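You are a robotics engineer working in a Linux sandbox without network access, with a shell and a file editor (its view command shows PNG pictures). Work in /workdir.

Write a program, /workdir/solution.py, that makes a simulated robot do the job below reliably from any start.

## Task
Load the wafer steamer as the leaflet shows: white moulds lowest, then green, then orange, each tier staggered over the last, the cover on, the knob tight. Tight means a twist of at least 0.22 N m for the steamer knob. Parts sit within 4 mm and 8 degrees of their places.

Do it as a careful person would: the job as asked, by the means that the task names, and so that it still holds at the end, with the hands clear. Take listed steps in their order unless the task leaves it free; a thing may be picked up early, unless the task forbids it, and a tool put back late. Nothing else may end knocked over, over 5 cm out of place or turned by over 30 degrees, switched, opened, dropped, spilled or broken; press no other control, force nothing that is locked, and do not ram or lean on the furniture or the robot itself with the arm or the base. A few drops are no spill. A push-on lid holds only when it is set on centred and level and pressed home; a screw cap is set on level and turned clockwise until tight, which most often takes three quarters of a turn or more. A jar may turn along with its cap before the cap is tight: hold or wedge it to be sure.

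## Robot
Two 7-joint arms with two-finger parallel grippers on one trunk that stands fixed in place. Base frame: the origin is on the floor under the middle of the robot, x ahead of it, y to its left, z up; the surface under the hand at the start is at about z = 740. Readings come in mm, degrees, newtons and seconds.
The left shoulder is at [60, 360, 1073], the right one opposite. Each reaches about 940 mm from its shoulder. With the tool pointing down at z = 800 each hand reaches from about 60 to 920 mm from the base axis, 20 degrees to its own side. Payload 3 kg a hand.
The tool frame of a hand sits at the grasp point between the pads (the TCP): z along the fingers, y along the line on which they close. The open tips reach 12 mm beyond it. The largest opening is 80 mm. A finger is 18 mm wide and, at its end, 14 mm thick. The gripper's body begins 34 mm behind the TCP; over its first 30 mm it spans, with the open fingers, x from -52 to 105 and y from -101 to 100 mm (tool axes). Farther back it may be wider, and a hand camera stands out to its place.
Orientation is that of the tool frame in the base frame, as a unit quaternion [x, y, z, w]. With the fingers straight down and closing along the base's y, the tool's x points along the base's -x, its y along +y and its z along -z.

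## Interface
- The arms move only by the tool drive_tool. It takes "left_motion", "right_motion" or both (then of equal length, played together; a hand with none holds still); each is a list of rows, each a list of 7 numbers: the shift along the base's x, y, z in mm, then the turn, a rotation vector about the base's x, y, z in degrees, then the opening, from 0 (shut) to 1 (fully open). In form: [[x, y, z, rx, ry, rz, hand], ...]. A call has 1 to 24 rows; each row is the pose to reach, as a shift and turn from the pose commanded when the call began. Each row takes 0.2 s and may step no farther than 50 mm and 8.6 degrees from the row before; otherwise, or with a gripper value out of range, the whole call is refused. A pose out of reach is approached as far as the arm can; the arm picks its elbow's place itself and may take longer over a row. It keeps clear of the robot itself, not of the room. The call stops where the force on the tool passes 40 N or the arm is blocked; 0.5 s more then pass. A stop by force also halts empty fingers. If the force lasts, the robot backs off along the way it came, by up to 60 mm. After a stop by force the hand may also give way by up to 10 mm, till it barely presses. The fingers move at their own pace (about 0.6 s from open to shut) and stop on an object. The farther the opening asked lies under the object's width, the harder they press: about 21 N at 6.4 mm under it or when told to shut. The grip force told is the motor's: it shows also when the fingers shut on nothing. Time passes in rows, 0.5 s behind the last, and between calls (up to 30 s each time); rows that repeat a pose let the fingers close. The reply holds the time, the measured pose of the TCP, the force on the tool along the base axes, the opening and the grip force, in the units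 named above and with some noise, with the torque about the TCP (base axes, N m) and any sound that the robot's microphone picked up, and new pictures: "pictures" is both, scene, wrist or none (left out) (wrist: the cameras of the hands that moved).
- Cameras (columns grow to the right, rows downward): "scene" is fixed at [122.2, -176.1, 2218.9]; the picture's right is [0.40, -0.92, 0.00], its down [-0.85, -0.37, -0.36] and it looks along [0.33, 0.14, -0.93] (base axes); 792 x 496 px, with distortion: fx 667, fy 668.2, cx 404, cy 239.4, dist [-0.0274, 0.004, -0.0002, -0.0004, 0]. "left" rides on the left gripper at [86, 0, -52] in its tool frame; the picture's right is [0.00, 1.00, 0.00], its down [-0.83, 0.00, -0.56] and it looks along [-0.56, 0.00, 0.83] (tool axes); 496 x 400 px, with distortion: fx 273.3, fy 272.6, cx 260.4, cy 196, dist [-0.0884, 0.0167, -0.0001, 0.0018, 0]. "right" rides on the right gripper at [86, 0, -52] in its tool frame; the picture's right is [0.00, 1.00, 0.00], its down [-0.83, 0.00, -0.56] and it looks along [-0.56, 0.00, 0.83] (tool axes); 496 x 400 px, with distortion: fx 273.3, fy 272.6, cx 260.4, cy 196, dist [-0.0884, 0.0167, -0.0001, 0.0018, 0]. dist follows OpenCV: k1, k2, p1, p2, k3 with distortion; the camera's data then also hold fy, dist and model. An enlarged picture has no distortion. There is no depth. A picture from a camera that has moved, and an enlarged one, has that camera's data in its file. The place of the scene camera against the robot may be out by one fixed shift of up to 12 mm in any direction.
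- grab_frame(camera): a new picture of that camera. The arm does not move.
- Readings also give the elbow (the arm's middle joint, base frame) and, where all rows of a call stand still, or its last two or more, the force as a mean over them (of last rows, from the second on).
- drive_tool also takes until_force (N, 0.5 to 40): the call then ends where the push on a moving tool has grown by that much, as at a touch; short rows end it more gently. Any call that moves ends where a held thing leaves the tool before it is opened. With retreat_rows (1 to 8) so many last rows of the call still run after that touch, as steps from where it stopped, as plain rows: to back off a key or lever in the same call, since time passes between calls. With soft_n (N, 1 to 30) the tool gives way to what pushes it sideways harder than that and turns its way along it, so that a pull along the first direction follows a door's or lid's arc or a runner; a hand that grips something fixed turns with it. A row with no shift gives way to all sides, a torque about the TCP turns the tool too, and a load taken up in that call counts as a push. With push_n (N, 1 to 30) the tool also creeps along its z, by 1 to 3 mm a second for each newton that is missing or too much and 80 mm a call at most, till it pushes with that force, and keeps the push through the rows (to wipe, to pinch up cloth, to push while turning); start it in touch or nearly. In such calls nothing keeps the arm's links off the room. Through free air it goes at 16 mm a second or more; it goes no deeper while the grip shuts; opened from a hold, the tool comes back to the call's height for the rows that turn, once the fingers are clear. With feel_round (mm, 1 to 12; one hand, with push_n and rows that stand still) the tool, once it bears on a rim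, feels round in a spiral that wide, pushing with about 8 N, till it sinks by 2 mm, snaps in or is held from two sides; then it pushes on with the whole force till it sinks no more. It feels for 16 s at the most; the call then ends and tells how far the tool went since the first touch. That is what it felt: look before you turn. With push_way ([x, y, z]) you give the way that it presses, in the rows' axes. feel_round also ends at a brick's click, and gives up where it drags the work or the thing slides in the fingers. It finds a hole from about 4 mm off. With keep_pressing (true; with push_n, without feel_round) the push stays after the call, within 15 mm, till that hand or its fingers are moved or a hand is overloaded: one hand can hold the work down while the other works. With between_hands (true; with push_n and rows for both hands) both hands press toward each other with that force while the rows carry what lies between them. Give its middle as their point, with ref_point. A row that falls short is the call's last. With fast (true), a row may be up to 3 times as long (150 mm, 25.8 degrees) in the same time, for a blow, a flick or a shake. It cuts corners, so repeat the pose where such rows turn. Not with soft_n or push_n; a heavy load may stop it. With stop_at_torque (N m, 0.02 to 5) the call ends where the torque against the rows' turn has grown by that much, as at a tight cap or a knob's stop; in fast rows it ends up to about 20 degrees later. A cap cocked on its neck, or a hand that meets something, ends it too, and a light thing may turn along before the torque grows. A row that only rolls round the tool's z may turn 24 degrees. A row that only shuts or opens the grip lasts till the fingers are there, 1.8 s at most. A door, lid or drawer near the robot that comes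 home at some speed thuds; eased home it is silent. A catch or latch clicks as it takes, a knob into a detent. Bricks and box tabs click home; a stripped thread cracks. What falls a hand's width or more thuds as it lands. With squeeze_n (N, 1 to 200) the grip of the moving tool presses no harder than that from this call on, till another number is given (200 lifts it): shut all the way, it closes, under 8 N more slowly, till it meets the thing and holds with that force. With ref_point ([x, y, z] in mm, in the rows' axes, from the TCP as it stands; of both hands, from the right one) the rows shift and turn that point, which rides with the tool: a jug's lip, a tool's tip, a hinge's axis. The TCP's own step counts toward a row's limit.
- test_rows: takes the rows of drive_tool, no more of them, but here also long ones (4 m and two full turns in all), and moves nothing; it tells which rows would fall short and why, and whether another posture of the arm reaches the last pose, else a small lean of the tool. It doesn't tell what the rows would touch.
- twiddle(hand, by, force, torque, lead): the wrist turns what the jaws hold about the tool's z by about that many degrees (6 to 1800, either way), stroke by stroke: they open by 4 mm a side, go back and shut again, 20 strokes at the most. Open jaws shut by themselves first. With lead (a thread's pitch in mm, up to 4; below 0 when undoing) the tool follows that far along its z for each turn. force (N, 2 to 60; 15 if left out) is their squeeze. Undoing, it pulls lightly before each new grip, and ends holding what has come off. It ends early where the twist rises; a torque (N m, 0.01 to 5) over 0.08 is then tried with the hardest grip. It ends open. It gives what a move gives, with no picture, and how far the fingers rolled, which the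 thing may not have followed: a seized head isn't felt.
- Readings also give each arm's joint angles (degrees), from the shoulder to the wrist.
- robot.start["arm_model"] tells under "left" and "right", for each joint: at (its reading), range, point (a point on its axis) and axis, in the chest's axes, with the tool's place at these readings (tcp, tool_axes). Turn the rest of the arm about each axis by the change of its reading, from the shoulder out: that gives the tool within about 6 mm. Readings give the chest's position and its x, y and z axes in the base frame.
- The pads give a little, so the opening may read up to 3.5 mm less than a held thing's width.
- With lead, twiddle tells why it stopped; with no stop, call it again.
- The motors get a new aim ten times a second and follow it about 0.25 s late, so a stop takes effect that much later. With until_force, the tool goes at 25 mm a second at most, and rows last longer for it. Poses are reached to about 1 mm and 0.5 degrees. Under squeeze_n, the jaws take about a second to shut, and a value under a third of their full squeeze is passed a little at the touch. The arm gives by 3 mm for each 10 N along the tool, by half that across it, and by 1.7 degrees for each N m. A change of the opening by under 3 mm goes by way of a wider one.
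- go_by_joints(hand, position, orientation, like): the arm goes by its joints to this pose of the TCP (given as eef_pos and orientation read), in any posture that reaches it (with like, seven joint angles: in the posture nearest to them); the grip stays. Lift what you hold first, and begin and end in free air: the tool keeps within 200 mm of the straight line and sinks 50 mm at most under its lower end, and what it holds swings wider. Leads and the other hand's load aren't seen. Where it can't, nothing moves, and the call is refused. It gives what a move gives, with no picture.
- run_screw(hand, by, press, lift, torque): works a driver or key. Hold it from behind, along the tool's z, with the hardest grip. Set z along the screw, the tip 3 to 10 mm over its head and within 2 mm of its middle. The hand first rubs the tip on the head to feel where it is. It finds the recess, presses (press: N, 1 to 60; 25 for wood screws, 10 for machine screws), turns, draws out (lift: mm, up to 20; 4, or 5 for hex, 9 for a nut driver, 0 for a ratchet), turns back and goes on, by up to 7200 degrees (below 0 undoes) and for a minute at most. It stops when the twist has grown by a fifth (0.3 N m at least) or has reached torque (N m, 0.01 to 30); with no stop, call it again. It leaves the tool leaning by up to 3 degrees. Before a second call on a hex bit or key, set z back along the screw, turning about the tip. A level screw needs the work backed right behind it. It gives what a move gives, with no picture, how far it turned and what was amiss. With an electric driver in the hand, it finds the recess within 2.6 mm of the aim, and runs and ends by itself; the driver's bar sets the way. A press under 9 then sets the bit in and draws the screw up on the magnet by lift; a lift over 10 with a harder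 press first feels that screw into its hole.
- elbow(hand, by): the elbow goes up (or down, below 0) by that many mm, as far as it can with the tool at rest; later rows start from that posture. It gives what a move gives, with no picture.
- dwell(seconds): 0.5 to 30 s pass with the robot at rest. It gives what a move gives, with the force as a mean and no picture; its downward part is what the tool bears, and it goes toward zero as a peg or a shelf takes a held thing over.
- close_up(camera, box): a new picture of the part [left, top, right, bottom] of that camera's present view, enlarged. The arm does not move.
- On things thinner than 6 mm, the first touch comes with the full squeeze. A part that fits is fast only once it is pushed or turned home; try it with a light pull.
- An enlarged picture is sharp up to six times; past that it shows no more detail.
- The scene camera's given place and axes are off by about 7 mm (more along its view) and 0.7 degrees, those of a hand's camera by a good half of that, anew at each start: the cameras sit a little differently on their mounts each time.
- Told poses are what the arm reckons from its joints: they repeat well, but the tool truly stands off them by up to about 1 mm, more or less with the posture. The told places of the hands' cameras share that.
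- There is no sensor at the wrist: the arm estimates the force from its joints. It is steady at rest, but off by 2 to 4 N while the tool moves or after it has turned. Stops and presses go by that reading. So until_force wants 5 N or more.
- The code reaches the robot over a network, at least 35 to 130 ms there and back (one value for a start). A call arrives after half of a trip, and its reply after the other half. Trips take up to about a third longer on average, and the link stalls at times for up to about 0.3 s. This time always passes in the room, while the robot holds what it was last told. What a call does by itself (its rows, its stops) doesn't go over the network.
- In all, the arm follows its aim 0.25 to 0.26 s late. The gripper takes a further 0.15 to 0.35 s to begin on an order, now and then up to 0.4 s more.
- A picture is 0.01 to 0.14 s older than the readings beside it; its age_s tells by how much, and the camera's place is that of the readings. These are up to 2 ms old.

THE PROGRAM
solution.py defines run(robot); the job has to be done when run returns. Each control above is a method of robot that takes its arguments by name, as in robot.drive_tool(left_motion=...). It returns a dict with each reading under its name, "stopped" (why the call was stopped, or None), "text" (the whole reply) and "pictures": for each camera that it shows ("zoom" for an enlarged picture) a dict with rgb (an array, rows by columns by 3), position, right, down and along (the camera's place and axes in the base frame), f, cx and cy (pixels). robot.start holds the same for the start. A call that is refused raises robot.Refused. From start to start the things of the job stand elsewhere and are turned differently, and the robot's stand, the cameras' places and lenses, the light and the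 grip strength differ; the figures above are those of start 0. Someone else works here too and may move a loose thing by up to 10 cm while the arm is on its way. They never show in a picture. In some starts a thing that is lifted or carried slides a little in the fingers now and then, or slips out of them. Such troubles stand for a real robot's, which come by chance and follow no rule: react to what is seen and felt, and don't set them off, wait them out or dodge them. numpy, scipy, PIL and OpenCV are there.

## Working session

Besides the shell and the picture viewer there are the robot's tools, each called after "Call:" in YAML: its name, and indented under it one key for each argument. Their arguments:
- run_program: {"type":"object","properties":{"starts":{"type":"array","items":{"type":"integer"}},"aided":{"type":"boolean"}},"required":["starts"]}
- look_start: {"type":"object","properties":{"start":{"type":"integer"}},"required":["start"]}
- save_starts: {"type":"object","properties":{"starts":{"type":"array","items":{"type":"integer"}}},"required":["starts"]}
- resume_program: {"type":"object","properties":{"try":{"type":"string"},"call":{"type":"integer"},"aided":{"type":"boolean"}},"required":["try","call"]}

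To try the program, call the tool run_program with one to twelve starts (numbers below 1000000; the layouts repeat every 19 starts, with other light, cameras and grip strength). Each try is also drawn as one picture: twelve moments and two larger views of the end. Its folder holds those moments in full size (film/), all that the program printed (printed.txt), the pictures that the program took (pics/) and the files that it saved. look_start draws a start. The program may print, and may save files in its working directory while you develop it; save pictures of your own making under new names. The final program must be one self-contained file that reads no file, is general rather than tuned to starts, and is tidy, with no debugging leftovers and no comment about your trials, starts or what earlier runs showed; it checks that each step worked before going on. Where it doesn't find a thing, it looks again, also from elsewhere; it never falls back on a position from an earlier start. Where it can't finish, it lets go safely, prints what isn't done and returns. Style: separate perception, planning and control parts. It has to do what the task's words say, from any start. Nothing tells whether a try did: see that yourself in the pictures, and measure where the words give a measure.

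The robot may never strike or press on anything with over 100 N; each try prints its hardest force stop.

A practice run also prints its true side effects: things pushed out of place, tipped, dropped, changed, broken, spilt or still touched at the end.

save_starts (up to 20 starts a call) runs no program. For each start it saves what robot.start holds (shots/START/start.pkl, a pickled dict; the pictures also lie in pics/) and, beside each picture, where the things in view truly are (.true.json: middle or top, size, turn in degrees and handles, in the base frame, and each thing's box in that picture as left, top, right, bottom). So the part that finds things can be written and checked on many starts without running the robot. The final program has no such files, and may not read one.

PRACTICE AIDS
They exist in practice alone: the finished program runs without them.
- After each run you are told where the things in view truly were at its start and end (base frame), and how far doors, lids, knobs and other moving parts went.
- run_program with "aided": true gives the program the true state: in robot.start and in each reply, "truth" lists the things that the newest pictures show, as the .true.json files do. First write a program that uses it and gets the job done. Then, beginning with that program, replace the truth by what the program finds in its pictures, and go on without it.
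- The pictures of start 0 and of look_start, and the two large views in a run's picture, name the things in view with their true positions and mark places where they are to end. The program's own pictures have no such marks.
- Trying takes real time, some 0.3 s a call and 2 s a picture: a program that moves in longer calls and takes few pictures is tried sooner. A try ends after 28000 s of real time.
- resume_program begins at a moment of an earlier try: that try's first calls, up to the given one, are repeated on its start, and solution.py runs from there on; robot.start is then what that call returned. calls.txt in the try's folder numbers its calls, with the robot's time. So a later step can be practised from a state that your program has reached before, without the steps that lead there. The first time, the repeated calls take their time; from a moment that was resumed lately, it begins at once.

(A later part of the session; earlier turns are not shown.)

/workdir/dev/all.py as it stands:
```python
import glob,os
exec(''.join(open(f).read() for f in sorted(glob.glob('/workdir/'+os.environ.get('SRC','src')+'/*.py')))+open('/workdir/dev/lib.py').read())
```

```bash
cd /workdir && sed -n 1,420p src/3_control.py
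```

```text
# =====================================================================================
# Control
# =====================================================================================

TRIES = 8
WRIST_EASE = np.array([-160.0, 70.0])       # the last joint's range, less room for a stroke
UPRIGHT_POSTURE = [-10.0, -5.0, 0.0, 130.0, 0.0, 55.0, -10.0]
LIFT = 45.0             # clears every loose part
HEIGHT_DOUBT = 3.5      # the most by which a seen or felt height may be off


class Setback(Exception):
    """A step did not work out; it may be tried again."""


def require(condition, trouble):
    if not condition:
        raise Setback(trouble)


class Arm:
    """One arm with its gripper and its camera."""

    def __init__(self, robot, side):
        self.robot, self.side = robot, side
        self.outward = 1.0 if side == "left" else -1.0
        self.reply = robot.start
        self.kinematics = Kinematics(robot.start["arm_model"][side], robot.start["chest position"],
                                     robot.start["chest axes"])
        self.aim = ToolPose(self.reading("eef_pos"))     # the pose last commanded
        self.aim_rotation = self.rotation
        self.opening = FULL_OPENING
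        self.load = None
        self.last_loaded_at = None
        self.picture = None                              # the last full one
        self.mounting_error = np.zeros(6)
        self.dazzled = False
        self.table_z = NOMINAL_TABLE_Z

    def call(self, control, **arguments):
        try:
            return getattr(self.robot, control)(**arguments)
        except self.robot.Refused as refusal:
            raise Setback(f"{control} was refused: {refusal}") from refusal

    def reading(self, name):
        return np.array(self.reply[f"{self.side}_{name}"], float)

    @property
    def rotation(self):
        return Rotation.from_quat(self.reading("orientation")).as_matrix()

    @property
    def pose(self):
        rotation = self.rotation
        yaw = self.aim.yaw + wrap(bearing(rotation[:, 1]) - 90 - self.aim.yaw)
        return ToolPose(self.reading("eef_pos"), yaw, float(np.degrees(np.arctan2(rotation[2, 0], -rotation[2, 2]))))

    @property
    def elbow_swing(self):
        """The roll of the upper arm; it creeps up over many moves."""
        return abs(self.reading("joint angles")[2])

    @property
    def wrist_yaw(self):
        """The last joint's share in the tool's yaw."""
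        return self.outward * self.reading("joint angles")[-1]

    @property
    def held_pose(self):
        return self.pose.position + self.rotation @ self.load.offset, self.rotation @ self.load.rotation

    def hold(self, part, position, rotation):
        """Note where the held part is, given its pose in the base frame."""
        self.load = Load(part, (position - self.pose.position) @ self.rotation, self.rotation.T @ rotation)

    def check_load(self):
        if not self.load:
            return
        self.last_loaded_at = self.pose.position
        if self.reading("width") < self.load.kind.grip_width - 8 or "left the tool" in (self.reply["stopped"] or ""):
            name, self.load = self.load.kind.name, None
            raise Setback(f"the {name} left the fingers")

    # ----- moving -----

    def drive(self, poses, **options):
        """One call through these poses; returns why it was stopped, or None."""
        rows = [np.concatenate([pose.position - self.aim.position,
                                Rotation.from_matrix(pose.rotation @ self.aim_rotation.T).as_rotvec(degrees=True),
                                [self.opening / FULL_OPENING]]).tolist() for pose in poses]
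        self.reply = self.call("drive_tool", **{f"{self.side}_motion": rows}, **options)
        if self.reply["stopped"] or np.linalg.norm(self.reading("eef_pos") - poses[-1].position) > 6:
            self.aim = between(self.aim, poses[-1], 0.5)
            self.adopt_pose()
            return self.reply["stopped"] or "out of reach"
        self.aim, self.aim_rotation = poses[-1], poses[-1].rotation
        return None

    def adopt_pose(self, share=1.0):
        """Draw the record of the commanded pose toward the measured one."""
        turn = Rotation.from_matrix(self.rotation @ self.aim_rotation.T).as_rotvec()
        self.aim = between(self.aim, self.pose, share)
        self.aim_rotation = Rotation.from_rotvec(share * turn).as_matrix() @ self.aim_rotation

    def stand(self, rows=1, **options):
        still = [[0.0] * 6 + [self.opening / FULL_OPENING]] * rows
        self.reply = self.call("drive_tool", **{f"{self.side}_motion": still}, **options)

    def set_opening(self, opening):
        if opening != self.opening:
            self.opening = opening
            self.stand()

    def move(self, *corners, step=40.0):
        """Move through free air."""
        poses = pace([self.aim, *corners], min(step, 28.0) if self.load else step)
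        for first in range(0, len(poses), 24):
            stopped = self.drive(poses[first:first + 24])
            self.check_load()
            require(not stopped, f"the {self.side} arm was held up: {stopped}")
        self.adopt_pose(0.15)

    def rise_to(self, height):
        """Move straight up until the tool is this high over the table."""
        rise = self.table_z + height - self.aim.position[2]
        if rise > 0:
            self.move(self.aim.raised(rise), step=20)

    def right_elbow(self):
        """Take up the same pose with the elbow upright."""
        self.reply = self.call("go_by_joints", hand=self.side, position=self.aim.position.tolist(),
                               orientation=Rotation.from_matrix(self.aim.rotation).as_quat().tolist(),
                               like=UPRIGHT_POSTURE)
        self.adopt_pose()

    def feel_to(self, pose):
        """Move slowly until the pose or a light touch; returns how far above the pose the tool ends."""
        start, way = self.aim, pose.position - self.aim.position
        count = int(np.clip(np.linalg.norm(way) / 4, 2, 24))
        if self.drive([between(start, pose, (k + 1) / count) for k in range(count)], until_force=8.0):
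            self.check_load()
            self.aim = between(start, pose, (self.pose.position - start.position) @ way / max(way @ way, 1.0))
            self.aim_rotation = self.aim.rotation
        self.check_load()
        return self.pose.position[2] - pose.position[2]

    def feel_round(self):
        """Let a held part that bears on the rod's tip find it with its bore."""
        self.stand(2, push_n=8.0, feel_round=4.0, push_way=[0, 0, -1])
        self.adopt_pose()
        self.check_load()

    def twiddle(self, by):
        """Spin the knob clockwise down its thread, by this many degrees or until it meets the cover."""
        before, self.load = self.wrist_yaw, None
        self.reply = self.call("twiddle", hand=self.side, by=by, torque=0.2, lead=THREAD_PITCH)
        self.aim = replace(self.aim, yaw=self.aim.yaw + self.wrist_yaw - before)
        self.adopt_pose()
        self.opening = KNOB.opening

    def wring(self):
        """Turn the knob on by a little, pressing the steamer down so that it stays; returns the twist."""
        self.set_opening(0.0)
        start, pressed = self.aim, self.aim.raised(-4)
        self.drive([between(start, pressed, share) for share in (0.4, 0.7, 1.0, 1.0)]
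                   + [replace(pressed, yaw=pressed.yaw - turn) for turn in (3, 6, 9, 12)])
        strained = self.reading("wrist_torque")[2]
        self.set_opening(KNOB.opening)
        twist = strained - self.reading("wrist_torque")[2]
        self.move(replace(start, yaw=self.aim.yaw))
        return twist

    # ----- looking -----

    def camera_box(self, points):
        """The part of the camera's picture that holds these points, with some room around them."""
        along = self.rotation @ CAMERA_AXIS
        right = self.rotation[:, 1]
        picture = dict(self.picture, position=self.pose.position + self.rotation @ CAMERA_MOUNT,
                       right=right, down=np.cross(along, right), along=along)
        pixels = View(picture, self.mounting_error).project(points)
        size = np.array(self.picture["rgb"].shape[1::-1])
        half = np.clip(((np.ptp(pixels, axis=0) + 24) / size).max(), 1 / 6, 1) * size / 2
        middle = np.clip((pixels.min(axis=0) + pixels.max(axis=0)) / 2, half, size - half)
        return [int(v) for v in (*(middle - half), *(middle + half))]

    def look(self, at=None):
        """A new view; enlarged around the points `at` if these are given."""
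        if at is None:
            self.stand(pictures="wrist")
            picture = self.picture = self.reply["pictures"][self.side]
        else:
            self.stand()
            picture = self.call("close_up", camera=self.side, box=self.camera_box(at))["pictures"]["zoom"]
        self.check_load()
        view = View(picture, self.mounting_error)
        if self.load and at is not None:        # a small part's rim shows between the fingers
            return view
        margin = 1.0 if self.mounting_error.any() else 4.0
        return view.behind(hand_solids(self.pose.position, self.rotation, float(self.reading("width")), margin))

    def look_at(self, kind, position):
        """A view of a part close by, enlarged if it is small."""
        return self.look(position + cylinder(kind.radius + 4, -4, kind.height + 4) if kind.radius < 30 else None)

    def look_in_hand(self):
        """Measure anew how the held part sits between the pads."""
        view = self.look_at(self.load.kind, self.held_pose[0])
        match = fit_close(view, self.load.kind, *self.held_pose)
        require(match.convincing, f"the held {self.load.kind.name} is not seen well")
        self.hold(self.load.part, match.position, match.rotation)
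        return view


class Job:
    """The steps of the leaflet."""

    def __init__(self, robot):
        self.world = World()
        self.arms = [Arm(robot, "left"), Arm(robot, "right")]
        self.busy_arm = self.carrier = self.arms[0]
        self.taken = None       # the part that the carrier picked up, until it is seen to have arrived

    @property
    def steamer(self):
        return self.world.steamer

    # ----- getting about -----

    def by_nearness(self, point):
        return sorted(self.arms, key=lambda arm: level_distance(arm.kinematics.shoulder, point))

    def busy_first(self):
        return sorted(self.arms, key=lambda arm: (arm.dazzled, arm is not self.busy_arm))

    def follow_route(self, arm, pose):
        arm.move(*plan_route(arm.kinematics, arm.pose, pose, self.world.obstacles(), arm.load))

    def park(self, arm):
        rest = ToolPose(np.array([540.0, 470.0 * arm.outward, self.world.table_z + 310]))
        if np.linalg.norm(arm.pose.position - rest.position) > 10 or abs(arm.pose.yaw) > 5:
            self.follow_route(arm, rest)
            if arm.elbow_swing > 25:
                arm.right_elbow()

    def travel(self, arm, pose):
        for other in self.arms:
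            if other is not arm:
                self.park(other)
        self.busy_arm = arm
        if not arm.load:
            arm.opening = FULL_OPENING
            if arm.elbow_swing > 60:
                self.park(arm)
        self.follow_route(arm, pose)

    # ----- looking at the table -----

    def sweep(self, arm, shift=0.0):
        """Views of the arm's half of the table."""
        views = []
        for x, y, height in ((400, 470, 310), (620, 440, 290), (620, 110, 290), (420, 110, 310)):
            station = np.array([x + shift, (y - shift) * arm.outward, self.world.table_z + height])
            self.travel(arm, ToolPose(station, shift * arm.outward))
            views.append(arm.look())
            self.world.note_parts(views[-1], arm.table_z)
        return views

    def calibrate(self, arm, views):
        """Look at the nearest parts from all round to learn how the camera sits on the hand."""
        easy = arm.kinematics.easy_spot
        marks = [p.position for p in self.world.parts if p.kind in (LEAF, MOULD)] or [easy]
        nearest = min(marks, key=lambda p: level_distance(p, easy))
        spot = at_height(easy + np.clip(nearest - easy, -200, [130, 200, 0]), self.world.table_z)
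        for yaw, tilt in ((60, 0), (60, 36), (-50, 0), (-130, 40), (-150, 0)):
            yaw *= arm.outward
            pose = ToolPose(spot - 35 * heading(yaw) * (tilt == 0) + 190 * UP, yaw, tilt)
            if arm.kinematics.reaches(pose):
                self.travel(arm, pose)
                views.append(arm.look())
        result = calibrate(views, arm.table_z)
        require(result, f"the {arm.side} camera sees too few parts")
        arm.mounting_error, arm.table_z = result
        arm.dazzled = np.mean([view.colours.dazzled for view in views]) > 0.5

    def survey(self):
        seen = []
        for arm in self.arms[::-1]:
            views = self.sweep(arm)
            self.calibrate(arm, views)
            seen += [(view, arm.table_z) for view in views]
        heights = [arm.table_z for arm in self.arms]
        require(np.ptp(heights) < 5, "the two cameras disagree about the table's height")
        self.world.table_z = np.mean(heights)
        self.world.parts = []
        for view, table_z in seen:
            self.world.note_parts(view, table_z)
        self.world.note_table([view for view, _ in seen])
        self.world.steamer = Steamer(self.find(FOOT)[0].position)

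    def find(self, kind, colour=None):
        """The loose parts of this sort; if the map has none, the table is searched from ever other places."""
        for shift, arm in itertools.product((0.0, 40.0), self.busy_first()):
            if colour:
                self.read_colours(shift)
            if self.world.loose(kind, colour):
                break
            self.sweep(arm, shift)
        require(self.world.loose(kind, colour), f"no {colour or 'loose'} {kind.name} is to be seen")
        return self.world.loose(kind, colour)

    def read_colours(self, shift):
        """Show the moulds that only a dazzled camera has seen to the other one."""
        for arm, part in itertools.product(self.arms, self.world.loose(MOULD)):
            if part.colour_in_doubt and not arm.dazzled:
                if pose := plan_glance(arm.kinematics, self.world, part.position, shift / 2):
                    self.travel(arm, pose)
                    self.world.note_parts(arm.look(), arm.table_z)

    # ----- looking at the steamer -----

    def locate_steamer(self, arm, view):
        """Fit the steamer's topmost wide part in a view; returns whether it was found."""
        steamer = self.steamer
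        outline, height, yaw = steamer.top_outline()
        origin = steamer.origin(arm.table_z, height)
        past_moulds = view.behind(steamer.solids_above(arm.table_z, origin[2] + PLATE_TOP))
        outermost = outline[level_distance(outline, (0, 0)) > FOOT.disc[0] - 0.5]
        steamer.in_doubt = True
        for sight, edges, reach, turn, least in ((past_moulds, outline, 8, 8, 0.65), (view, outermost, 8, 8, 0.55),
                                                 (view, outline, 8, 8, 0.5), (view, outline, 110, 30, 0.7)):
            match = fit_level(sight, edges, origin, yaw or 0.0, reach, 0 if yaw is None else turn)
            if match.convincing and match.support > least:
                steamer.in_doubt = level_distance(match.position, origin) > 8
                steamer.centre = match.position
                if yaw is not None:
                    steamer.leaf_yaws[-1] = match.yaw
                return True
        return False

    def sight_steamer(self, arm, near_yaw):
        """Bring the camera straight over the rod, wherever the steamer stands by now; returns a view of it all."""
        steamer = self.steamer
        for _ in range(4):
            top = steamer.origin(arm.table_z, ROD_TOP + 25 * steamer.knob_on)
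            pose = plan_view(arm.kinematics, self.world, top, 130.0, (44.0, 34.0, 20.0), near_yaw)
            require(pose, "the camera cannot be brought over the rod")
            self.travel(arm, pose.raised(steamer.top_outline()[1]))
            view = arm.look()
            require(self.locate_steamer(arm, view), "the steamer is not seen")
            if not steamer.in_doubt:
                arm.move(pose.shifted(at_height(steamer.centre - view.position, 0)))
                return view
        raise Setback("the steamer does not stay in its place")

    def settle_doubt(self):
        if self.steamer and self.steamer.in_doubt:
            arm = self.by_nearness(self.steamer.centre)[0]
            with contextlib.suppress(Setback):      # a fallen part may hide it
                self.sight_steamer(arm, arm.aim.yaw)

    def look_down_rod(self, arm, near_yaw):
        """Measure the rod's place and the turn of its hexagon."""
        steamer = self.steamer
        overview = self.sight_steamer(arm, near_yaw)
        rough_yaw = steamer.leaf_yaws[-1] - 60.0 * steamer.top_tier if steamer.leaf_yaws else 0.0
        if steamer.covered:
            self.centre_rod(arm, circle(TIP_RADIUS, ROD_TOP), 0)
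        elif len(steamer.leaf_yaws) < len(TIER_COLOURS):
            seen_yaw = self.centre_rod(arm, hexagon(HEX_RADIUS, HEX_TOP), 30)
            steamer.hex_yaw = rough_yaw + wrap(seen_yaw - rough_yaw, 60.0)
        else:       # the top hub hides the hexagon, but the middle leaf was squared on it
            self.centre_rod(arm, hexagon(BORE_RADIUS, COLLAR_TOP + len(TIER_COLOURS) * TIER_HEIGHT, hole=True), 30)
            past_top_tier = overview.behind(steamer.solids_above(arm.table_z, steamer.tier_origin(arm.table_z, 2)[2]))
            middle = fit_level(past_top_tier, steamer.leaf_outline(1), steamer.tier_origin(arm.table_z, 1),
                               rough_yaw + 60.0, 8, 8)
            if middle.convincing and middle.support > 0.7:
                steamer.hex_yaw = middle.yaw - 60.0

    def centre_rod(self, arm, outline, turn):
        """Fit an outline round the rod in an enlarged view; returns its yaw."""
        origin = self.steamer.origin(arm.table_z)
        match = fit_rod(arm.look(origin + circle(8, outline[0, 2])[:, :3]), outline, origin, turn)
        require(match.convincing, "the rod is not seen well")
        self.steamer.centre = match.position
        return match.yaw

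    # ----- handling -----

    def require_plan(self, plan, trouble):
        """Without a plan, the step's next try makes do with narrower margins."""
        if not plan:
            self.world.leeway = min(self.world.leeway + 4.0, 8.0)
            raise Setback(trouble)

    def choose(self, kind, colour, goal, goal_yaw=None, arms=None):
        """An arm and its way to bring a part to the goal. If need be, the part is first moved into its reach."""
        arms = arms or self.arms
        for _ in range(2):
            parts = sorted(self.find(kind, colour), key=lambda part: level_distance(part.position, goal))
            options = [(arm, plan) for arm in arms for part in parts
                       if (plan := plan_transfer(arm.kinematics, self.world, part, goal, goal_yaw))]
            if options:
                return max(options, key=lambda o: o[1].score + 0.7 * (o[0] is self.busy_arm) - 3 * o[0].dazzled
                           - level_distance(o[1].part.position, goal) / 1500)
            self.move_on_table((giver, plan_relay(giver.kinematics, taker.kinematics, self.world, part, goal))
                               for part, giver, taker in itertools.product(parts, self.arms, arms))
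        raise Setback(f"the {kind.name} cannot be brought to its place")

    def move_on_table(self, options):
        """Carry out the first of these (arm, transfer or None) that there is."""
        arm, plan = next((option for option in options if option[1]), (None, None))
        self.require_plan(plan, "a part or its place is out of reach")
        self.pick(arm, plan.part, plan.pick)
        self.world.parts.append(self.set_down(arm, plan.goal, plan.place.yaw))
        self.taken = None

    def aim_at(self, arm, part, pose):
        """Look at a part from over its grip; returns the corrected grip and the part's match."""
```

```bash
cd /workdir && sed -n 420,816p src/3_control.py
```

```text
        """Look at a part from over its grip; returns the corrected grip and the part's match."""
        kind, planned, world = part.kind, replace(part), self.world
        view = arm.look()
        if not part.fallen:
            world.note_parts(view, arm.table_z)
            require(part in world.parts, f"the {kind.name} is no longer where it was")
            part.position = at_height(part.position, arm.table_z)
        match = fit_standing(view, kind, part.position, part.rotation)
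        if not match.convincing:
            world.forget(part)
            raise Setback(f"the {kind.name} is not seen where it was")
        turn = wrap(match.yaw - planned.yaw, kind.symmetry) if kind.symmetry else 0.0
        pose = replace(pose.shifted(match.position - planned.position), yaw=pose.yaw + turn)
        require(level_distance(match.position, planned.position) < 15 and abs(turn) < 12
                and clearance(pose, kind.opening, world.obstacles(part)) > 1.5,
                f"things round the {kind.name} are not as they were")
        return pose, match

    def pick(self, arm, part, pose):
        """Lift a part with about this grip; returns a view of it in the hand, unless it is overturned."""
        kind = part.kind
        self.travel(arm, pose.raised(70))
        pose, seen = (pose, part) if part.overturned else self.aim_at(arm, part, pose)
        arm.opening = kind.opening
        arm.move(pose.raised(50 if part.overturned else 32))
        require(arm.feel_to(pose) < 2, f"the arm met something on its way down to the {kind.name}")
        arm.set_opening(0.0)
        self.world.forget(part)
        if abs(arm.reading("width") - kind.grip_width) > 5:
            arm.set_opening(kind.opening)
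            raise Setback(f"the fingers missed the {kind.name}")
        self.taken, self.carrier = part, arm
        arm.hold(part, seen.position, seen.rotation)
        arm.move(pose.raised(LIFT), step=15)
        return None if part.overturned else arm.look_in_hand()

    def release(self, arm, height):
        """Let go and rise to this height over the table."""
        kind, arm.load = arm.load.kind, None
        arm.set_opening(kind.opening)
        arm.rise_to(height)

    def set_down(self, arm, spot, tool_yaw):
        """Lay the held part on the table; returns the part as it is expected to stand there."""
        spot = at_height(spot, arm.table_z)
        pose = arm.load.pose_on_table(spot, tool_yaw)
        self.travel(arm, pose.raised(LIFT))
        arm.feel_to(pose.raised(-4))
        part = Part(arm.load.kind, spot, bearing(arm.held_pose[1][:, 0]), arm.load.part.tints)
        self.release(arm, 100.0)
        return part

    def put_aside(self, arm):
        """Lay the held part on a free spot; it counts as lost until it is seen to stand there."""
        plan = plan_put_aside(arm.kinematics, self.world, arm.load, arm.aim)
        require(plan, f"there is no room to put the {arm.load.kind.name} down")
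        self.taken = self.set_down(arm, *plan)

    def look_down_on(self, spot, at=None):
        """An arm and its two views of a spot, from a little apart; enlarged around the points `at`, if given."""
        for arm in self.busy_first():
            aside = 45 * heading(bearing(spot - arm.kinematics.shoulder) + 90)
            poses = [plan_view(arm.kinematics, self.world, at_height(target, arm.table_z), 270.0,
                               (26.0, 20.0, 34.0, 10.0), arm.aim.yaw) for target in (spot - aside, spot + aside)]
            if all(poses):
                views = []
                for pose in sorted(poses, key=lambda p: level_distance(p.position, arm.aim.position)):
                    self.travel(arm, pose)
                    views.append(arm.look(at))
                return arm, views
        raise Setback("no camera can be brought over the spot")

    def identify_perched(self, lost, sightings):
        """Take a closer look at what may be the lost part; returns it if it lies on something, else None."""
        sightings = [s for s in sightings if s.colour == lost.colour and not self.world.explains(s, 11.0)]
        for _ in range(5):
            if not sightings:
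                break
            rough = sightings[0]
            sightings = [s for s in sightings if level_distance(s.top, rough.top) > 10]
            arm, views = self.look_down_on(rough.top, np.vstack(rough.solids))
            match = fit_perched(views, rough)
            fallen = Part.lying(lost.kind, match.position, match.rotation, lost.tints)
            if (match.support > 0.65 and not self.world.explains(fallen, 6.0)
                    and (match.lean > 5 or match.position[2] > arm.table_z + 2)):
                return fallen
        return None

    def identify_tumbled(self, lost, views, table_z):
        """Map what these views show on the table; returns the lost part if it lies there but not upright.

        Upside down, the knob may pass for an upright one, and any mould for a white one.
        """
        world, known = self.world, list(self.world.parts)
        for view in views:
            world.note_parts(view, table_z)
        if lost.kind not in RESTING_LEANS:
            return None
        doubtful = [p for p in world.loose(lost.kind) if p not in known and p.colour in (None, "white")]
        others = world.solids(without=doubtful)
        for spot in find_strays([view.behind(others) for view in views], world.table, table_z)[:4]:
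            arm, close = self.look_down_on(spot, spot + cylinder(36, 0, 50))
            share, position, rotation = fit_resting([view.behind(others) for view in close], lost.kind,
                                                    at_height(spot, arm.table_z))
            if share > 0.45 and rotation[2, 2] < 0.9:
                world.parts = [p for p in world.parts if p not in doubtful or level_distance(p.position, spot) > 20]
                return Part.lying(lost.kind, position, rotation, lost.tints)
        return None

    def search_for(self, lost):
        """Look for a part that is not on the map; returns it if it has to be rescued from how it lies."""
        world, stop = self.world, self.carrier.last_loaded_at
        count = len(world.loose(lost.kind, lost.colour))
        way_back = (lost.position - stop) * min(1.0, 60.0 / (level_distance(lost.position, stop) + 1.0))
        for spot in (stop + way_back, self.steamer.centre, lost.position):
            arm, views = self.look_down_on(spot)
            if level_distance(spot, self.steamer.centre) < 150:
                self.locate_steamer(arm, views[0])
                self.settle_doubt()
            fallen = (self.identify_perched(lost, find_perched(views, lost.kind, world.supports(spot), arm.table_z))
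                      or self.identify_tumbled(lost, views, arm.table_z))
            if fallen or len(world.loose(lost.kind, lost.colour)) > count:
                return fallen
        return None

    def retrieve(self, place=None, yaw=None):
        """See that a part that was lost on its way stands upright on the table.

        Returns True if it is at its place instead, which is reckoned from the foot.
        """
        for _ in range(6):
            fallen = self.taken and self.search_for(self.taken)
            if not fallen:
                self.taken = None
                return False
            if place is not None and fallen.is_at(self.steamer.origin(self.busy_arm.table_z) + place, yaw):
                return True
            self.rescue(fallen)
        raise Setback(f"the fallen {self.taken.kind.name} does not come upright")

    def rescue(self, part):
        """Take up a fallen part and lay it on the table, upright or a quarter turn nearer to it."""
        options = [(score, arm, pose) for arm in self.busy_first()
                   for score, pose in rescue_options(arm.kinematics, self.world, part)]
        self.require_plan(options, f"the fallen {part.kind.name} cannot be gripped")
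        _, arm, pose = max(options, key=lambda option: option[0] + 3 * (option[1] is self.busy_arm))
        self.pick(arm, part, pose)
        self.put_aside(arm)

    def nudge(self, arm, kind, pose, goal):
        """Take the foot or a leaf from beside the rod, move the tool to the goal and let go."""
        self.travel(arm, replace(pose, position=at_height(pose.position, arm.table_z + ROD_TOP + 37)))
        arm.opening = kind.opening
        require(arm.feel_to(pose) < 3, "the fingers met something beside the rod")
        arm.set_opening(0.0)
        arm.move(goal, step=5)
        arm.set_opening(kind.opening)
        arm.rise_to(ROD_TOP + 35)

    def square_top_leaf(self, arm, near_yaw):
        """Turn a loaded leaf by its hub until it lies in the middle of its play on the rod."""
        steamer = self.steamer
        for _ in range(3):
            if abs(steamer.skew) < 2.5:
                return
            over_moulds = steamer.tier_origin(arm.table_z, steamer.top_tier) + 10 * UP
            pose = plan_grip_on_rod(arm.kinematics, self.world, LEAF, over_moulds)
            require(pose, "the leaf is out of reach")
            self.nudge(arm, LEAF, pose, grip_pose(LEAF, over_moulds, pose.yaw - steamer.skew, pose.tilt))
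            self.look_down_rod(arm, near_yaw)
        require(abs(steamer.skew) < 6, "the leaf stays askew on the rod")

    def fetch_for_rod(self, kind, height, tier=None):
        """Hold a part just over the rod, a leaf turned as its tier needs; returns the arm."""
        steamer = self.steamer
        arm, plan = self.choose(kind, None, steamer.origin(self.world.table_z, height))
        self.look_down_rod(arm, plan.place.yaw)
        self.square_top_leaf(arm, plan.place.yaw)
        yaw = steamer.leaf_yaw(tier) if kind is LEAF else None
        arm, plan = self.choose(kind, None, steamer.origin(self.world.table_z, height), yaw, [arm])
        self.pick(arm, plan.part, plan.pick)
        self.travel(arm, arm.load.pose_for(steamer.origin(arm.table_z, ROD_TOP + 20), plan.place.yaw, yaw))
        arm.look_in_hand()
        arm.move(arm.load.pose_for(steamer.origin(arm.table_z, ROD_TOP + 5), plan.place.yaw, yaw))
        return arm

    def slide_down(self, arm, height, slack=5.0):
        """Lower the held part along the rod until it rests with its underside within `slack` of this height."""
        kind, yaw = arm.load.kind, arm.aim.yaw
        for twist in (0, 4, -4, 8, -8, 0):
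            arm.feel_to(arm.aim.raised(arm.table_z + height - 5.5 - arm.held_pose[0][2]))
            reached = arm.held_pose[0][2] - arm.table_z
            require(reached > height - 4, f"nothing bears the {kind.name}")
            if reached < height + slack:
                return
            if kind is LEAF and reached < ROD_TOP - 8:
                arm.drive([replace(arm.aim.raised(3), yaw=yaw), replace(arm.aim.raised(3), yaw=yaw + twist)])
            else:
                arm.feel_round()
                self.steamer.centre = arm.held_pose[0]      # the rod may have been drawn along
                slack = max(slack, HEIGHT_DOUBT)
        raise Setback(f"the {kind.name} does not go down the rod")

    def check_placed(self, arm, kind, goal, yaws=(0.0,)):
        """See that a part is on the rod, turned to about one of these yaws; returns its yaw."""
        view = arm.look()
        match = best_supported(fit_standing(view, kind, goal, about_z(yaw)) for yaw in yaws)
        require(match.convincing and level_distance(match.position, goal) < 4,
                f"the {kind.name} is not seen in its place")
        return match.yaw

    def check_seated(self, arm, tier, seat):
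        steamer = self.steamer
        goal = steamer.seat(arm.table_z, tier, seat)
        view = arm.look_at(MOULD, goal).behind(steamer.solids_above(arm.table_z, goal[2] + 15))
        if not shows_mould_at(view, goal):      # the leaf has play on the rod and may have turned with it
            self.sight_steamer(arm, arm.aim.yaw)
            require(shows_mould_at(view, steamer.seat(arm.table_z, tier, seat)), "the mould is not seen in its seat")

    # ----- the steps -----

    def make_room(self):
        """Move aside what the steamer would hem in, and shift the foot if it cannot be loaded where it is."""
        world, kinematics = self.world, [arm.kinematics for arm in self.arms]
        self.retrieve()
        nearest = self.by_nearness(self.steamer.centre)[0]
        self.look_down_rod(nearest, -100 * nearest.outward)
        site = plan_site(kinematics, world)
        if level_distance(site, self.steamer.centre) > 1:
            for part in parts_in_the_way(kinematics, world, site):
                if can_take(kinematics, world, part):
                    self.clear_away(part, site)
            self.slide_foot(nearest, site)
        for part in parts_in_the_way(kinematics, world, site):
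            self.clear_away(part, site)

    def clear_away(self, part, site):
        near = (part.position + self.by_nearness(site)[0].kinematics.easy_spot) / 2
        self.move_on_table((arm, plan_transfer(arm.kinematics, self.world, part, spot))
                           for spot in spare_spots(self.world.with_steamer(Steamer(site)), part, near)
                           for arm in self.by_nearness(part.position))

    def slide_foot(self, arm, site):
        foot = Part(FOOT, self.steamer.origin(arm.table_z), self.steamer.hex_yaw)
        pose = best_pose(pick_options(arm.kinematics, self.world, foot, GRIP_TILTS[FOOT],
                                      self.world.obstacles(steamer_from=np.inf)))
        self.require_plan(pose, "the foot is out of reach")
        self.nudge(arm, FOOT, pose, pose.shifted(at_height(site - foot.position, 0)))
        self.steamer.centre = site
        self.look_down_rod(arm, pose.yaw)

    def add_leaf(self, tier):
        steamer, height = self.steamer, COLLAR_TOP + tier * TIER_HEIGHT
        yaw = steamer.leaf_yaw(tier)
        if not self.retrieve(height * UP, yaw):
            arm = self.fetch_for_rod(LEAF, height, tier)
            self.slide_down(arm, height)
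            self.release(arm, ROD_TOP + 35)
            yaws = steamer.leaf_yaw(tier) + span(21, 7)      # it has play, and the foot may have turned with it
            yaw = self.check_placed(arm, LEAF, steamer.origin(arm.table_z, height), yaws)
        steamer.leaf_yaws.append(yaw)

    def add_mould(self, tier, seat):
        steamer, colour = self.steamer, TIER_COLOURS[tier]
        if not self.retrieve(steamer.seat(0.0, tier, seat) - steamer.origin(0.0)):
            arm, plan = self.choose(MOULD, colour, steamer.seat(self.world.table_z, tier, seat))
            view = self.pick(arm, plan.part, plan.pick)
            plan.part.tints.append(mould_tint(view, arm.held_pose[0]))
            require(plan.part.colour == colour, f"the mould is not {colour}")
            self.travel(arm, arm.load.pose_for(plan.goal + 100 * UP, plan.place.yaw))
            require(self.locate_steamer(arm, arm.look().behind(Part(MOULD, arm.held_pose[0]).solids)),
                    "the seat is not seen")
            goal = steamer.seat(arm.table_z, tier, seat)
            require(level_distance(goal, plan.goal) < 12, "the seat has moved")
            arm.look_in_hand()
            pose = arm.load.pose_for(goal, plan.place.yaw)
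            arm.move(pose.raised(95))
            require(arm.feel_to(pose) < 4, "the mould met something above its seat")
            self.release(arm, ROD_TOP + 35)
            self.check_seated(arm, tier, seat)
        steamer.filled.add((tier, seat))

    def add_cover(self):
        if not self.retrieve(COVER_SEAT * UP):
            arm = self.fetch_for_rod(COVER, COVER_SEAT)
            self.slide_down(arm, COVER_SEAT)
            self.release(arm, ROD_TOP + 45)
            self.check_placed(arm, COVER, self.steamer.origin(arm.table_z, COVER_SEAT))
        self.steamer.covered = True

    def add_knob(self):
        if not self.retrieve(KNOB_START * UP):
            arm = self.fetch_for_rod(KNOB, KNOB_START)
            self.slide_down(arm, KNOB_START, slack=2.1)
            arm.twiddle(360.0)
            self.centre_on_knob(arm)
        self.steamer.knob_on = True

    def centre_on_knob(self, arm):
        """Bring the open fingers round the knob, each pad across two lobes; returns its gap to the cover."""
        expected = self.steamer.origin(arm.table_z, (KNOB_SEAT + KNOB_START) / 2)
        if np.linalg.norm(arm.pose.position - expected) > 30:
            self.sight_steamer(arm, arm.aim.yaw)
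            expected = at_height(self.steamer.centre, expected[2])
            pose = plan_grip_on_rod(arm.kinematics, self.world, KNOB, expected)
            require(pose, "the knob is out of reach")
            self.travel(arm, pose.raised(30))
        match = fit_knob(arm.look_at(KNOB, expected), expected)
        require(match.support > 0.6, "the knob is not seen on the rod")
        self.steamer.centre = match.position
        yaw = arm.aim.yaw + np.clip(arm.wrist_yaw, *sorted(arm.outward * WRIST_EASE)) - arm.wrist_yaw
        arm.opening = KNOB.opening
        arm.move(grip_pose(KNOB, match.position, yaw + wrap(match.yaw - yaw, KNOB.symmetry), 0.0))
        return match.position[2] - arm.table_z - KNOB_SEAT

    def tighten_knob(self):
        """Spin the knob down, then wring it until the twists read clearly over what is asked.

        Single readings are noisy, so their surplus is summed. Less of it will do once the knob
        is seen to have followed the fingers well beyond where it met the cover.
        """
        arm, surplus, followed = self.busy_arm, 0.0, 0.0
        gap = self.centre_on_knob(arm)
        loose = gap > THREAD_PITCH
        for _ in range(16):
            if loose or gap > HEIGHT_DOUBT:
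                arm.twiddle(float(np.clip(360 * gap / THREAD_PITCH + 150, 180, 1080)))
                before, gap = gap, self.centre_on_knob(arm)
                loose, followed = THREAD_PITCH < gap < before - 0.6, 0.0        # still high and still sinking
                continue
            yaw, twist = arm.aim.yaw, arm.wring()
            gap, loose = self.centre_on_knob(arm), twist < TIGHT_TWIST / 2
            followed += wrap(yaw - arm.aim.yaw, KNOB.symmetry)
            surplus = max(0.0, surplus + min(twist - TIGHT_TWIST, 0.25))
            if twist > TIGHT_TWIST and surplus > (0.1 if followed > 16 else 0.3):
                print(f"The knob went {followed:.0f} degrees past the cover; its last twist read {twist:.2f} N m.")
                return arm.rise_to(ROD_TOP + 70)
        raise Setback("the knob does not get tight")

    def steps(self):
        steps = [("survey", self.survey, ()), ("making room", self.make_room, ())]
        for tier, colour in enumerate(TIER_COLOURS):
            steps.append((f"leaf {tier + 1}", self.add_leaf, (tier,)))
            steps += [(f"{colour} mould {seat + 1}", self.add_mould, (tier, seat)) for seat in range(len(LOBES))]
        return steps + [("cover", self.add_cover, ()), ("knob", self.add_knob, ()),
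                        ("tightening", self.tighten_knob, ())]

    def recover(self):
        """Get clear and put down what is held."""
        arm = self.busy_arm
        if not arm.load and not arm.opening:
            arm.set_opening(FULL_OPENING / 2)
        arm.rise_to(ROD_TOP + 70)
        if not arm.kinematics.reaches(arm.aim):
            easy = ToolPose(at_height(arm.kinematics.easy_spot, arm.aim.position[2]), 0.0, arm.aim.tilt)
            arm.move(between(arm.aim, easy, 0.25))
        if arm.load:
            self.put_aside(arm)
        elif not self.taken:
            arm.opening = FULL_OPENING
            self.world.note_parts(arm.look(), arm.table_z)
        self.settle_doubt()

    def attempt(self, name, action, arguments):
        """Try a step until it works; returns whether it did."""
        self.world.failed_poses, self.world.leeway = [], 0.0
        for count in range(TRIES):
            try:
                if count:
                    self.recover()
                action(*arguments)
                self.taken = None
                return True
            except (Setback, ValueError, cv2.error) as setback:     # the latter two: a degenerate fit
                print(f"{name}: {setback}")
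                self.world.failed_poses.append(self.busy_arm.aim)
        return False

    def finish(self):
        """Leave with empty hands, clear of everything."""
        if self.busy_arm.load:
            self.recover()
        for arm in self.arms:
            arm.rise_to(ROD_TOP + 70)
            self.park(arm)


def run(robot):
    job = Job(robot)
    steps = job.steps()
    while steps and job.attempt(*steps[0]):
        steps.pop(0)
    job.attempt("clearing the hands", job.finish, ())
    if steps:
        print("Not done:", ", ".join(name for name, _, _ in steps))
    else:
        print("The steamer is loaded and its knob is tight.")
```

```bash
cd /workdir && ls dev; cat dev/mk.sh; cat dev/dry.py; cat dev/ed.py; ls runs | awk -F'start' '{ if ($2 % 19 == 583 % 19) print }'
```

```text
all.py
base.py
brief.sh
c0.npy
cal2.py
cal3.py
cal4.py
detect_all.py
dry.py
e1.py
e10.py
e2.py
e3.py
e4.py
e5.py
e6.py
e7.py
e8.py
e9.py
ed.py
expo.py
glare.py
glare2.py
grid.py
hook.py
ik2.py
knob2.py
knobturn.py
leafrel.py
leafyaw.py
lib.py
meas.py
meas2.py
meas3.py
mem.py
memmon.sh
mk.sh
mont.py
moved.py
perch.py
phantom.py
posture.py
reach.py
regress.py
slips.py
stand.py
sum.sh
t10.py
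t11.py
t12.py
t2.py
t3.py
t4.py
t5.py
t6.py
t7.py
t8.py
t9.py
t_detect.py
tiers.py
track.py
warm.py
why.py
why2.py
wr.py
#!/bin/bash
# mk.sh LAST [RESUME state] [extra file]
cd /workdir; (cat src/*.py; echo; echo "LAST=${1:-99}"; echo "RESUME='${2:+/workdir/runs/$2}'"; cat dev/hook.py $3) > solution.py; python3 -m py_compile solution.py
import os
os.environ['OMP_NUM_THREADS']=os.environ['OPENBLAS_NUM_THREADS']='1'
exec(open('/workdir/dev/all.py').read())
from multiprocessing import Pool
class Rb: start=pickle.load(open('/workdir/shots/0/start.pkl','rb'))
def layout(seed):
    r=np.random.default_rng(seed); w=World(); x0=r.choice([420,470,520]); yf=r.uniform(-70,160)
    foot=np.array([min(x0+r.uniform(220,340),770+abs(yf)*.27),yf,740.]); w.parts=[Part(FOOT,foot)]; w.steamer=Steamer(foot); w.steamer.hex_yaw=r.uniform(-30,30)
    lx,ly=x0+r.uniform(430,480),yf+r.uniform(-100,100)
    c=TableGrid.cells; w.table=(c[...,0]>x0)&(abs(c[...,1]-yf)<650)&~((c[...,0]>lx)&(abs(c[...,1]-ly)<230)); w.sides=(yf-640,yf+640)
    w.backdrop=np.array([(lx+b,y,740+z) for y in np.arange(ly-250,ly+260,20) for z in np.arange(0,281,20) for b in np.arange(z/2.1,200,40)])
    for kind,col in [(COVER,None)]+[(LEAF,None)]*3+[(KNOB,None)]+[(MOULD,c) for c in TIER_COLOURS for _ in range(3)]:
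        while True:
            p=np.array([r.uniform(x0+20+kind.radius,x0+450-kind.radius),yf+(r.normal(0,150) if kind is KNOB else r.uniform(-550,500)),740.])
            if min(level_distance(p,s) for s in ([60,360],[60,-360]))>870 or (abs(p[1]-ly)<250+kind.radius and p[0]+kind.radius>lx-25): continue
            if all(level_distance(p,q.position)-kind.radius-q.kind.radius>(34 if q.kind is FOOT else 24) for q in w.parts): break
        w.parts.append(Part(kind,p,r.uniform(-180,180),[(*TINTS[col],1.)] if col else []))
    return w
class Dry(Job):
    def look_down_rod(s,arm,y):
        top=s.steamer.origin(740.,ROD_TOP)
        require(plan_view(arm.kinematics,s.world,top,130.,(44.,34.,20.),y),'no view')
    def settle_doubt(s): pass
    def read_colours(s,x): pass
    def pick(s,arm,part,pose):
        s.world.forget(part); arm.load=Load(part,np.zeros(3),np.eye(3)); s.busy_arm=arm; s.spare=min(s.spare,arm.kinematics.solve([pose])[0][0]); s.pyaw=part.yaw-pose.yaw
    def set_down(s,arm,spot,yaw):
        s.ev.append(f'{arm.side[0]}:{arm.load.kind.name}{arm.load.part.position[:2].round()}'); p=replace(arm.load.part,position=spot,yaw=s.pyaw+yaw); arm.load=None; return p
    def slide_foot(s,arm,site):
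        foot = Part(FOOT, s.steamer.origin(740.), s.steamer.hex_yaw)
        require(pick_options(arm.kinematics, s.world, foot,GRIP_TILTS[FOOT], s.world.obstacles(steamer_from=np.inf)),'foot out of reach')
        s.ev.append(f'slide{level_distance(site,s.steamer.centre):.0f}'); s.steamer.centre=site
    def rod(s,kind,h,tier=None):
        arm,plan=s.choose(kind,None,s.steamer.origin(740.,h)); s.look_down_rod(arm,plan.place.yaw)
        arm,plan=s.choose(kind,None,s.steamer.origin(740.,h),s.steamer.leaf_yaw(tier) if kind is LEAF else None,[arm]); s.pick(arm,plan.part,plan.pick); arm.load=None
    def add_leaf(s,t): s.rod(LEAF,COLLAR_TOP+t*TIER_HEIGHT,t); s.steamer.leaf_yaws.append(s.steamer.leaf_yaw(t))
    def add_mould(s,t,k):
        arm,plan=s.choose(MOULD,TIER_COLOURS[t],s.steamer.seat(740.,t,k)); s.pick(arm,plan.part,plan.pick); arm.load=None; s.steamer.filled.add((t,k))
    def add_cover(s): s.rod(COVER,COVER_SEAT); s.steamer.covered=True
    def add_knob(s): s.rod(KNOB,KNOB_START)
def go(seed):
    j=Dry(Rb); j.ev=[]; j.spare=99
    if isinstance(seed,str): j.world=state(seed).world; j.world.failed_poses=[]
    else: j.world=layout(seed)
    f=j.steamer.centre[:2].round(); t=time.time()
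    r=np.random.default_rng(hash(seed)%1000+5)
    for name,a,args in j.steps()[1:-1]:
        c=[p for p in j.world.parts if (p.colour or p.kind.name) in name]
        if os.environ.get('CO') and c and r.random()<.25:
            p=c[0]
            for _ in range(30):
                q=p.position+r.uniform(50,100)*heading(r.uniform(0,360)); b=j.world.backdrop
                if min(level_distance(q,s) for s in ([60,360],[60,-360]))<870 and level_distance(b,q).min()>p.kind.radius+12 and level_distance(q,j.steamer.centre)>p.kind.radius+93 and all(o is p or level_distance(q,o.position)-p.kind.radius-o.kind.radius>10 for o in j.world.parts): p.position=q; j.ev.append(f'CO{q[:2].round()}'); break
        j.world.leeway=0.
        try:
            for n in range(3):
                try: a(*args); break
                except Setback:
                    j.ev.append('retry')
                    if n==2: raise
        except Setback as e:
            far=[(p.colour or p.kind.name,*p.position[:2].round().astype(int).tolist()) for p in j.world.parts if (p.colour or p.kind.name) in name or ('room' in name and 0<level_distance(p.position,f)<200)]
            return f'{seed} FAIL {name}: {e} foot{f} back{j.world.backdrop[:,0].min():.0f} {far} {j.ev}'
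    return f'{seed} ok foot{f} spare{j.spare:.0f} {time.time()-t:.0f}s {" ".join(j.ev)}'
if __name__=='__main__' and len(sys.argv)>1:
    seeds=eval(sys.argv[1])
    with Pool() as p: out=p.map(go,seeds,1)
    for o in out:
        if 'FAIL' in o or len(sys.argv)>2: print(o)
    print(sum('FAIL' in o for o in out),'of',len(out),'fail; moves',sum(o.count(':') for o in out if 'FAIL' not in o),'slides',sorted(int(x.split()[0].strip("',]")) for o in out for x in o.split('slide')[1:]))
import glob
def rep(old,new,count=1):
    hits=[f for f in sorted(glob.glob('/workdir/src/*.py')) if old in open(f).read()]
    assert len(hits)==1,(len(hits),old[:80])
    s=open(hits[0]).read(); assert count==0 or s.count(old)==count,(s.count(old),old[:80])
    open(hits[0],'w').write(s.replace(old,new))
def between(a,b,new):
    hits=[f for f in sorted(glob.glob('/workdir/src/*.py')) if a in open(f).read()]
    assert len(hits)==1,(len(hits),a)
    s=open(hits[0]).read(); assert s.count(a)==1,a
    i=s.index(a); j=s.index(b,i+len(a)) if b else len(s)
    open(hits[0],'w').write(s[:i]+new+s[j:])
027_start13
036_start412
040_start507
044_start545
045_start545
046_start545
047_start545
048_start545
049_start545
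052_start564
055_start583
```

```bash
cd /workdir && cat dev/hook.py; cat dev/all.py; cat dev/why.py; cat dev/moved.py; cat runs/052_start564/printed.txt | head -20; ls runs/049_start545; nproc
```

```text
# ---------------- development wrapper ----------------
import pickle, sys, traceback, time, os
_log=open('log.txt','w'); _n=[0]; _pic=[0]; _truth=[None]
def print(*a): _log.write(' '.join(str(x) for x in a)+'\n'); _log.flush()
np.set_printoptions(precision=2,suppress=True,linewidth=200)
class _Spy:
    def __init__(s,r): s.r=r; s.start=r.start; s.Refused=r.Refused
    def __getattr__(s,name):
        def f(**kw):
            _n[0]+=1
            r=getattr(s.r,name)(**kw)
            if r.get('pictures'):
                _pic[0]+=1; print(f'  #{_n[0]} picture {_pic[0]} {name}')
                if r.get('truth'): _truth[0]=r['truth']; pickle.dump(r['truth'],open(f'fits/{_pic[0]:03d}.truth','wb'))
                return r
            side=kw.get('hand') or ('left' if 'left_motion' in kw else 'right')
            g=lambda k:r.get(side+'_'+k)
            o={k:v for k,v in kw.items() if 'motion' not in k}
            known=('time','left_','right_','chest','left joints','right joints')
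            extra=[l for l in r['text'].split('\n') if not l.startswith(known)]
            print(f"  #{_n[0]} {r.get('time')} {side[0]} {g('eef_pos')} F{g('force')} Tz{(g('wrist_torque') or [0])[-1]} w{g('width')}/{g('gripper_force')} q{[round(x) for x in g('joint angles') or []]}".replace(', ',','),o or '',extra or '')
            return r
        return f
def _draw(m,size=400,pad=1.2):
    px,n=m.trace(np.zeros((1,6)));px=px[0];seen=sample(m.view.clear,px)>.99
    q=px[seen] if seen.sum()>3 else px
    c=(q.min(0)+q.max(0))/2;h=(q.max(0)-q.min(0)).max()/2*pad;S=size/2/h
    M=np.array([[S,0,size/2-S*c[0]],[0,S,size/2-S*c[1]]])
    im=cv2.warpAffine(np.ascontiguousarray(m.view.colours.rgb[...,::-1]).astype('u1'),M,(size,size),flags=cv2.INTER_CUBIC)
    for p,s in zip(px,seen): cv2.circle(im,tuple(np.clip(np.round(M@[*p,1]),-9999,9999).astype(int).tolist()),1,(255,0,255) if s else (0,0,0),-1)
    cv2.putText(im,f'{m.support:.2f} {m.visible:.2f}',(3,size-5),0,.5,(0,255,255));return im
os.makedirs('fits',exist_ok=True)
def _watch(name):
    f=globals()[name]
    def g(view,*a,**k):
        m=f(view,*a,**k); base=f'fits/{_pic[0]:03d}_{name[4:]}'
        while os.path.exists(base+'.pkl'): base+='+'
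        pickle.dump((dict(view.picture,rgb=None),view.position,view.axes,np.packbits(view.clear>0),[getattr(x,'name',x) if isinstance(x,Kind) else x for x in a if not isinstance(x,Part)],_pic[0]),open(base+'.pkl','wb'))
        if isinstance(m,Match):
            cv2.imwrite(base+'.jpg',_draw(m)); print('  FIT',_pic[0],name,m.position,f'yaw {m.yaw:.1f} lean {np.degrees(m.rotation[:2,2])} sup {m.support:.2f} vis {m.visible:.2f}')
        else: print('  FIT',_pic[0],name,m and (m.position,round(m.yaw,1)))
        return m
    globals()[name]=g
for _k in [k for k in globals() if k.startswith('fit_') and k not in('fit_perched','fit_resting')]: _watch(_k)
_fp=find_perched
def find_perched(views,kind,supports,z):
    t=time.process_time(); r=_fp(views,kind,supports,z); w=_job[0].world
    _P(open(f'fits/{_pic[0]:03d}_perched.pk','wb')).dump(([(dict(v.picture,rgb=np.asarray(v.picture['rgb'],'u1')),v.position,v.axes,np.packbits(v.clear>0)) for v in views],kind,supports,z,w))
    print('  PERCHED',_pic[0],kind.name,f'{time.process_time()-t:.0f}s',[(p.colour,p.position.round().tolist(),np.round(p.lean[:2]).tolist()) for p in r if not w.explains(p,11)][:3],'explained',sum(w.explains(p,11) for p in r))
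    return r
_fq=fit_perched
def fit_perched(views,part):
    t=time.process_time(); m=_fq(views,part)
    _P(open(f'fits/{_pic[0]:03d}_fallen.pk','wb')).dump(([(dict(v.picture,rgb=np.asarray(v.picture['rgb'],'u1')),v.position,v.axes,np.packbits(v.clear>0)) for v in views],part,None,None,None))
    cv2.imwrite(f'fits/{_pic[0]:03d}_fallen.jpg',np.hstack([_draw(replace(m,view=v)) for v in views]))
    print('  FALLEN',_pic[0],f'{time.process_time()-t:.0f}s',part.position,'->',m.position,f'lean {m.lean:.1f} sup {m.support:.2f} vis {m.visible:.2f}'); return m
_job=[None]
_fr=fit_resting
def _pack(views): return [(dict(v.picture,rgb=np.asarray(v.picture['rgb'],'u1')),v.position,v.axes,np.packbits(v.clear>0)) for v in views]
def fit_resting(views,kind,spot):
    t=time.process_time(); r=_fr(views,kind,spot)
    T=[x for x in _truth[0] or [] if kind.name in x['name'] and level_distance(x['centre'],spot)<30]
    _P(open(f'fits/{_pic[0]:03d}_{kind.name}0.pk','wb')).dump((_pack(views),spot,spot[2],T[0]['tilt'] if T else None,None))
    print('  RESTING',_pic[0],kind.name,f'{time.process_time()-t:.0f}s share {r[0]:.2f} lean {np.degrees(np.arccos(r[2][2,2])):.0f} toward {bearing(r[2][:,2]):.0f}',r[1]+kind.height/2*r[2][:,2],'truth',[(x['centre'],x['tilt']) for x in T]); return r
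_fs=filling_shift
def filling_shift(view,position):
    r=_fs(view,position); print('  FIT',_pic[0],'filling',np.round(r,2)); return r
_wr=Arm.wring
def _w(s):
    t=_wr(s); print('  TWIST',round(t,2)); return t
Arm.wring=_w
_hold=Arm.hold
def _h(s,*a):
    _hold(s,*a); l=s.load; t=l.pose_for(np.zeros(3),0.).tilt
    print('  HOLD',l.kind.name,tool_rotation(0.,s.pose.tilt)@l.offset,f'tilt {t:.1f} (tool {s.pose.tilt:.1f}, yaw {s.pose.yaw:.0f}) roll {np.degrees(l.rotation[1,2]):.1f}')
Arm.hold=_h
class _P(pickle.Pickler):
    def persistent_id(s,o):
        if isinstance(o,Kind): return o.name.upper()
        if isinstance(o,_Spy): return '_robot'
        if isinstance(o,type) and globals().get(o.__name__) is o and o.__module__==__name__: return o.__name__
class _U(pickle.Unpickler):
    def persistent_load(s,i): return globals()[i]
def run(robot):
    global _robot
    _robot=_Spy(robot); first=0; t0=time.time()
    if RESUME: first,job=_U(open(RESUME,'rb')).load(); globals().get('patch',id)(job)
    else: job=Job(_robot)
    _job[0]=job; job.__dict__.setdefault('taken',None); job.__dict__.setdefault('carrier',job.busy_arm)
    try:
        for k,step in list(enumerate(job.steps()))[first:LAST]:
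            _P(open(f'state{k}.pkl','wb')).dump((k,job)); print('STEP',k,step[0],'after call',_n[0],'real',round(time.time()-t0),'cpu',round(time.process_time()))
            if not job.attempt(*step): sys.stdout.write('GAVE UP '+step[0]); print('GAVE UP'); break
            if k==0:
                for a in job.arms: print('  CAL',a.side,a.mounting_error,round(a.table_z,2))
                print('  MAP',[(p.kind.name if not p.tints else colour_name(p.tints),*p.position[:2].round().astype(int).tolist()) for p in job.world.parts],job.world.sides,job.world.backdrop.min(0,initial=9999),job.world.backdrop.max(0,initial=-9999))
                cv2.imwrite('table.png',job.world.table.astype('u1')*255)
        _P(open(f'state_end.pkl','wb')).dump((LAST if LAST<99 else len(job.steps()),job)); print('END after call',_n[0],'real',round(time.time()-t0))
        if 'extra' in globals(): extra(job,_robot)
        elif LAST==99: job.attempt('finish',job.finish,())
    except Exception: print('FAILED',traceback.format_exc()); sys.stdout.write(traceback.format_exc()[-600:])
import glob,os
exec(''.join(open(f).read() for f in sorted(glob.glob('/workdir/'+os.environ.get('SRC','src')+'/*.py')))+open('/workdir/dev/lib.py').read())
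exec(open('/workdir/dev/all.py').read())
job=state('033_start47/state_end.pkl'); w=job.world; K=[a.kinematics for a in job.arms]
site=plan_site(K,w); print(site,w.steamer.centre,[ (p.kind.name,p.position.round()) for p in parts_in_the_way(K,w,site)])
p=w.loose(KNOB)[0]
print(K[0].shoulder,K[0].low,K[0].high)
for k in K[:1]:
  for tilt in (0,15,-15,-24,-34,30,44):
    poses=[grip_pose(KNOB,p.position,y,tilt) for y in pick_yaws(k,p)]
    sp,j=k.solve(poses)
    print(tilt,' | '.join(f'{q.yaw:.0f}: sp{s:.0f} st{clearance(q,52,np.vstack(w.steamer.solids(w.table_z))):.0f} bd{clearance(q,52,w.backdrop):.0f} w{np.linalg.norm(w.obstacles(p)[:,None]-np.array([jj[5],q.position-210*q.rotation[:,2]]),axis=-1).min():.0f}' for q,s,jj in zip(poses,sp,j)))
b=w.backdrop; print(b[(abs(b[:,1]-152)<1)&(b[:,2]<900)][:30].round()[:,[0,2]].tolist())
import sys,pickle,glob,os,numpy as np
d=sys.argv[1]; a,b=map(int,sys.argv[2:4])
A,B=[pickle.load(open(f'runs/{d}/fits/{n:03d}.truth','rb')) for n in(a,b)]
for X,Y,t in((A,B,'was'),(B,A,'now')):
    print(t,[(x['name'][:12],x['centre'],x['tilt']) for x in X if not any(y['name']==x['name'] and np.abs(np.subtract(x['centre'],y['centre'])).max()<2 for y in Y)])
leaf 3: the leaf left the fingers
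cover: the cover left the fingers
The knob went 23 degrees past the cover; its last twist read 0.46 N m.
The steamer is loaded and its knob is tight.
calls.txt
film
film.png
pics
printed.txt
solution.py
2
```

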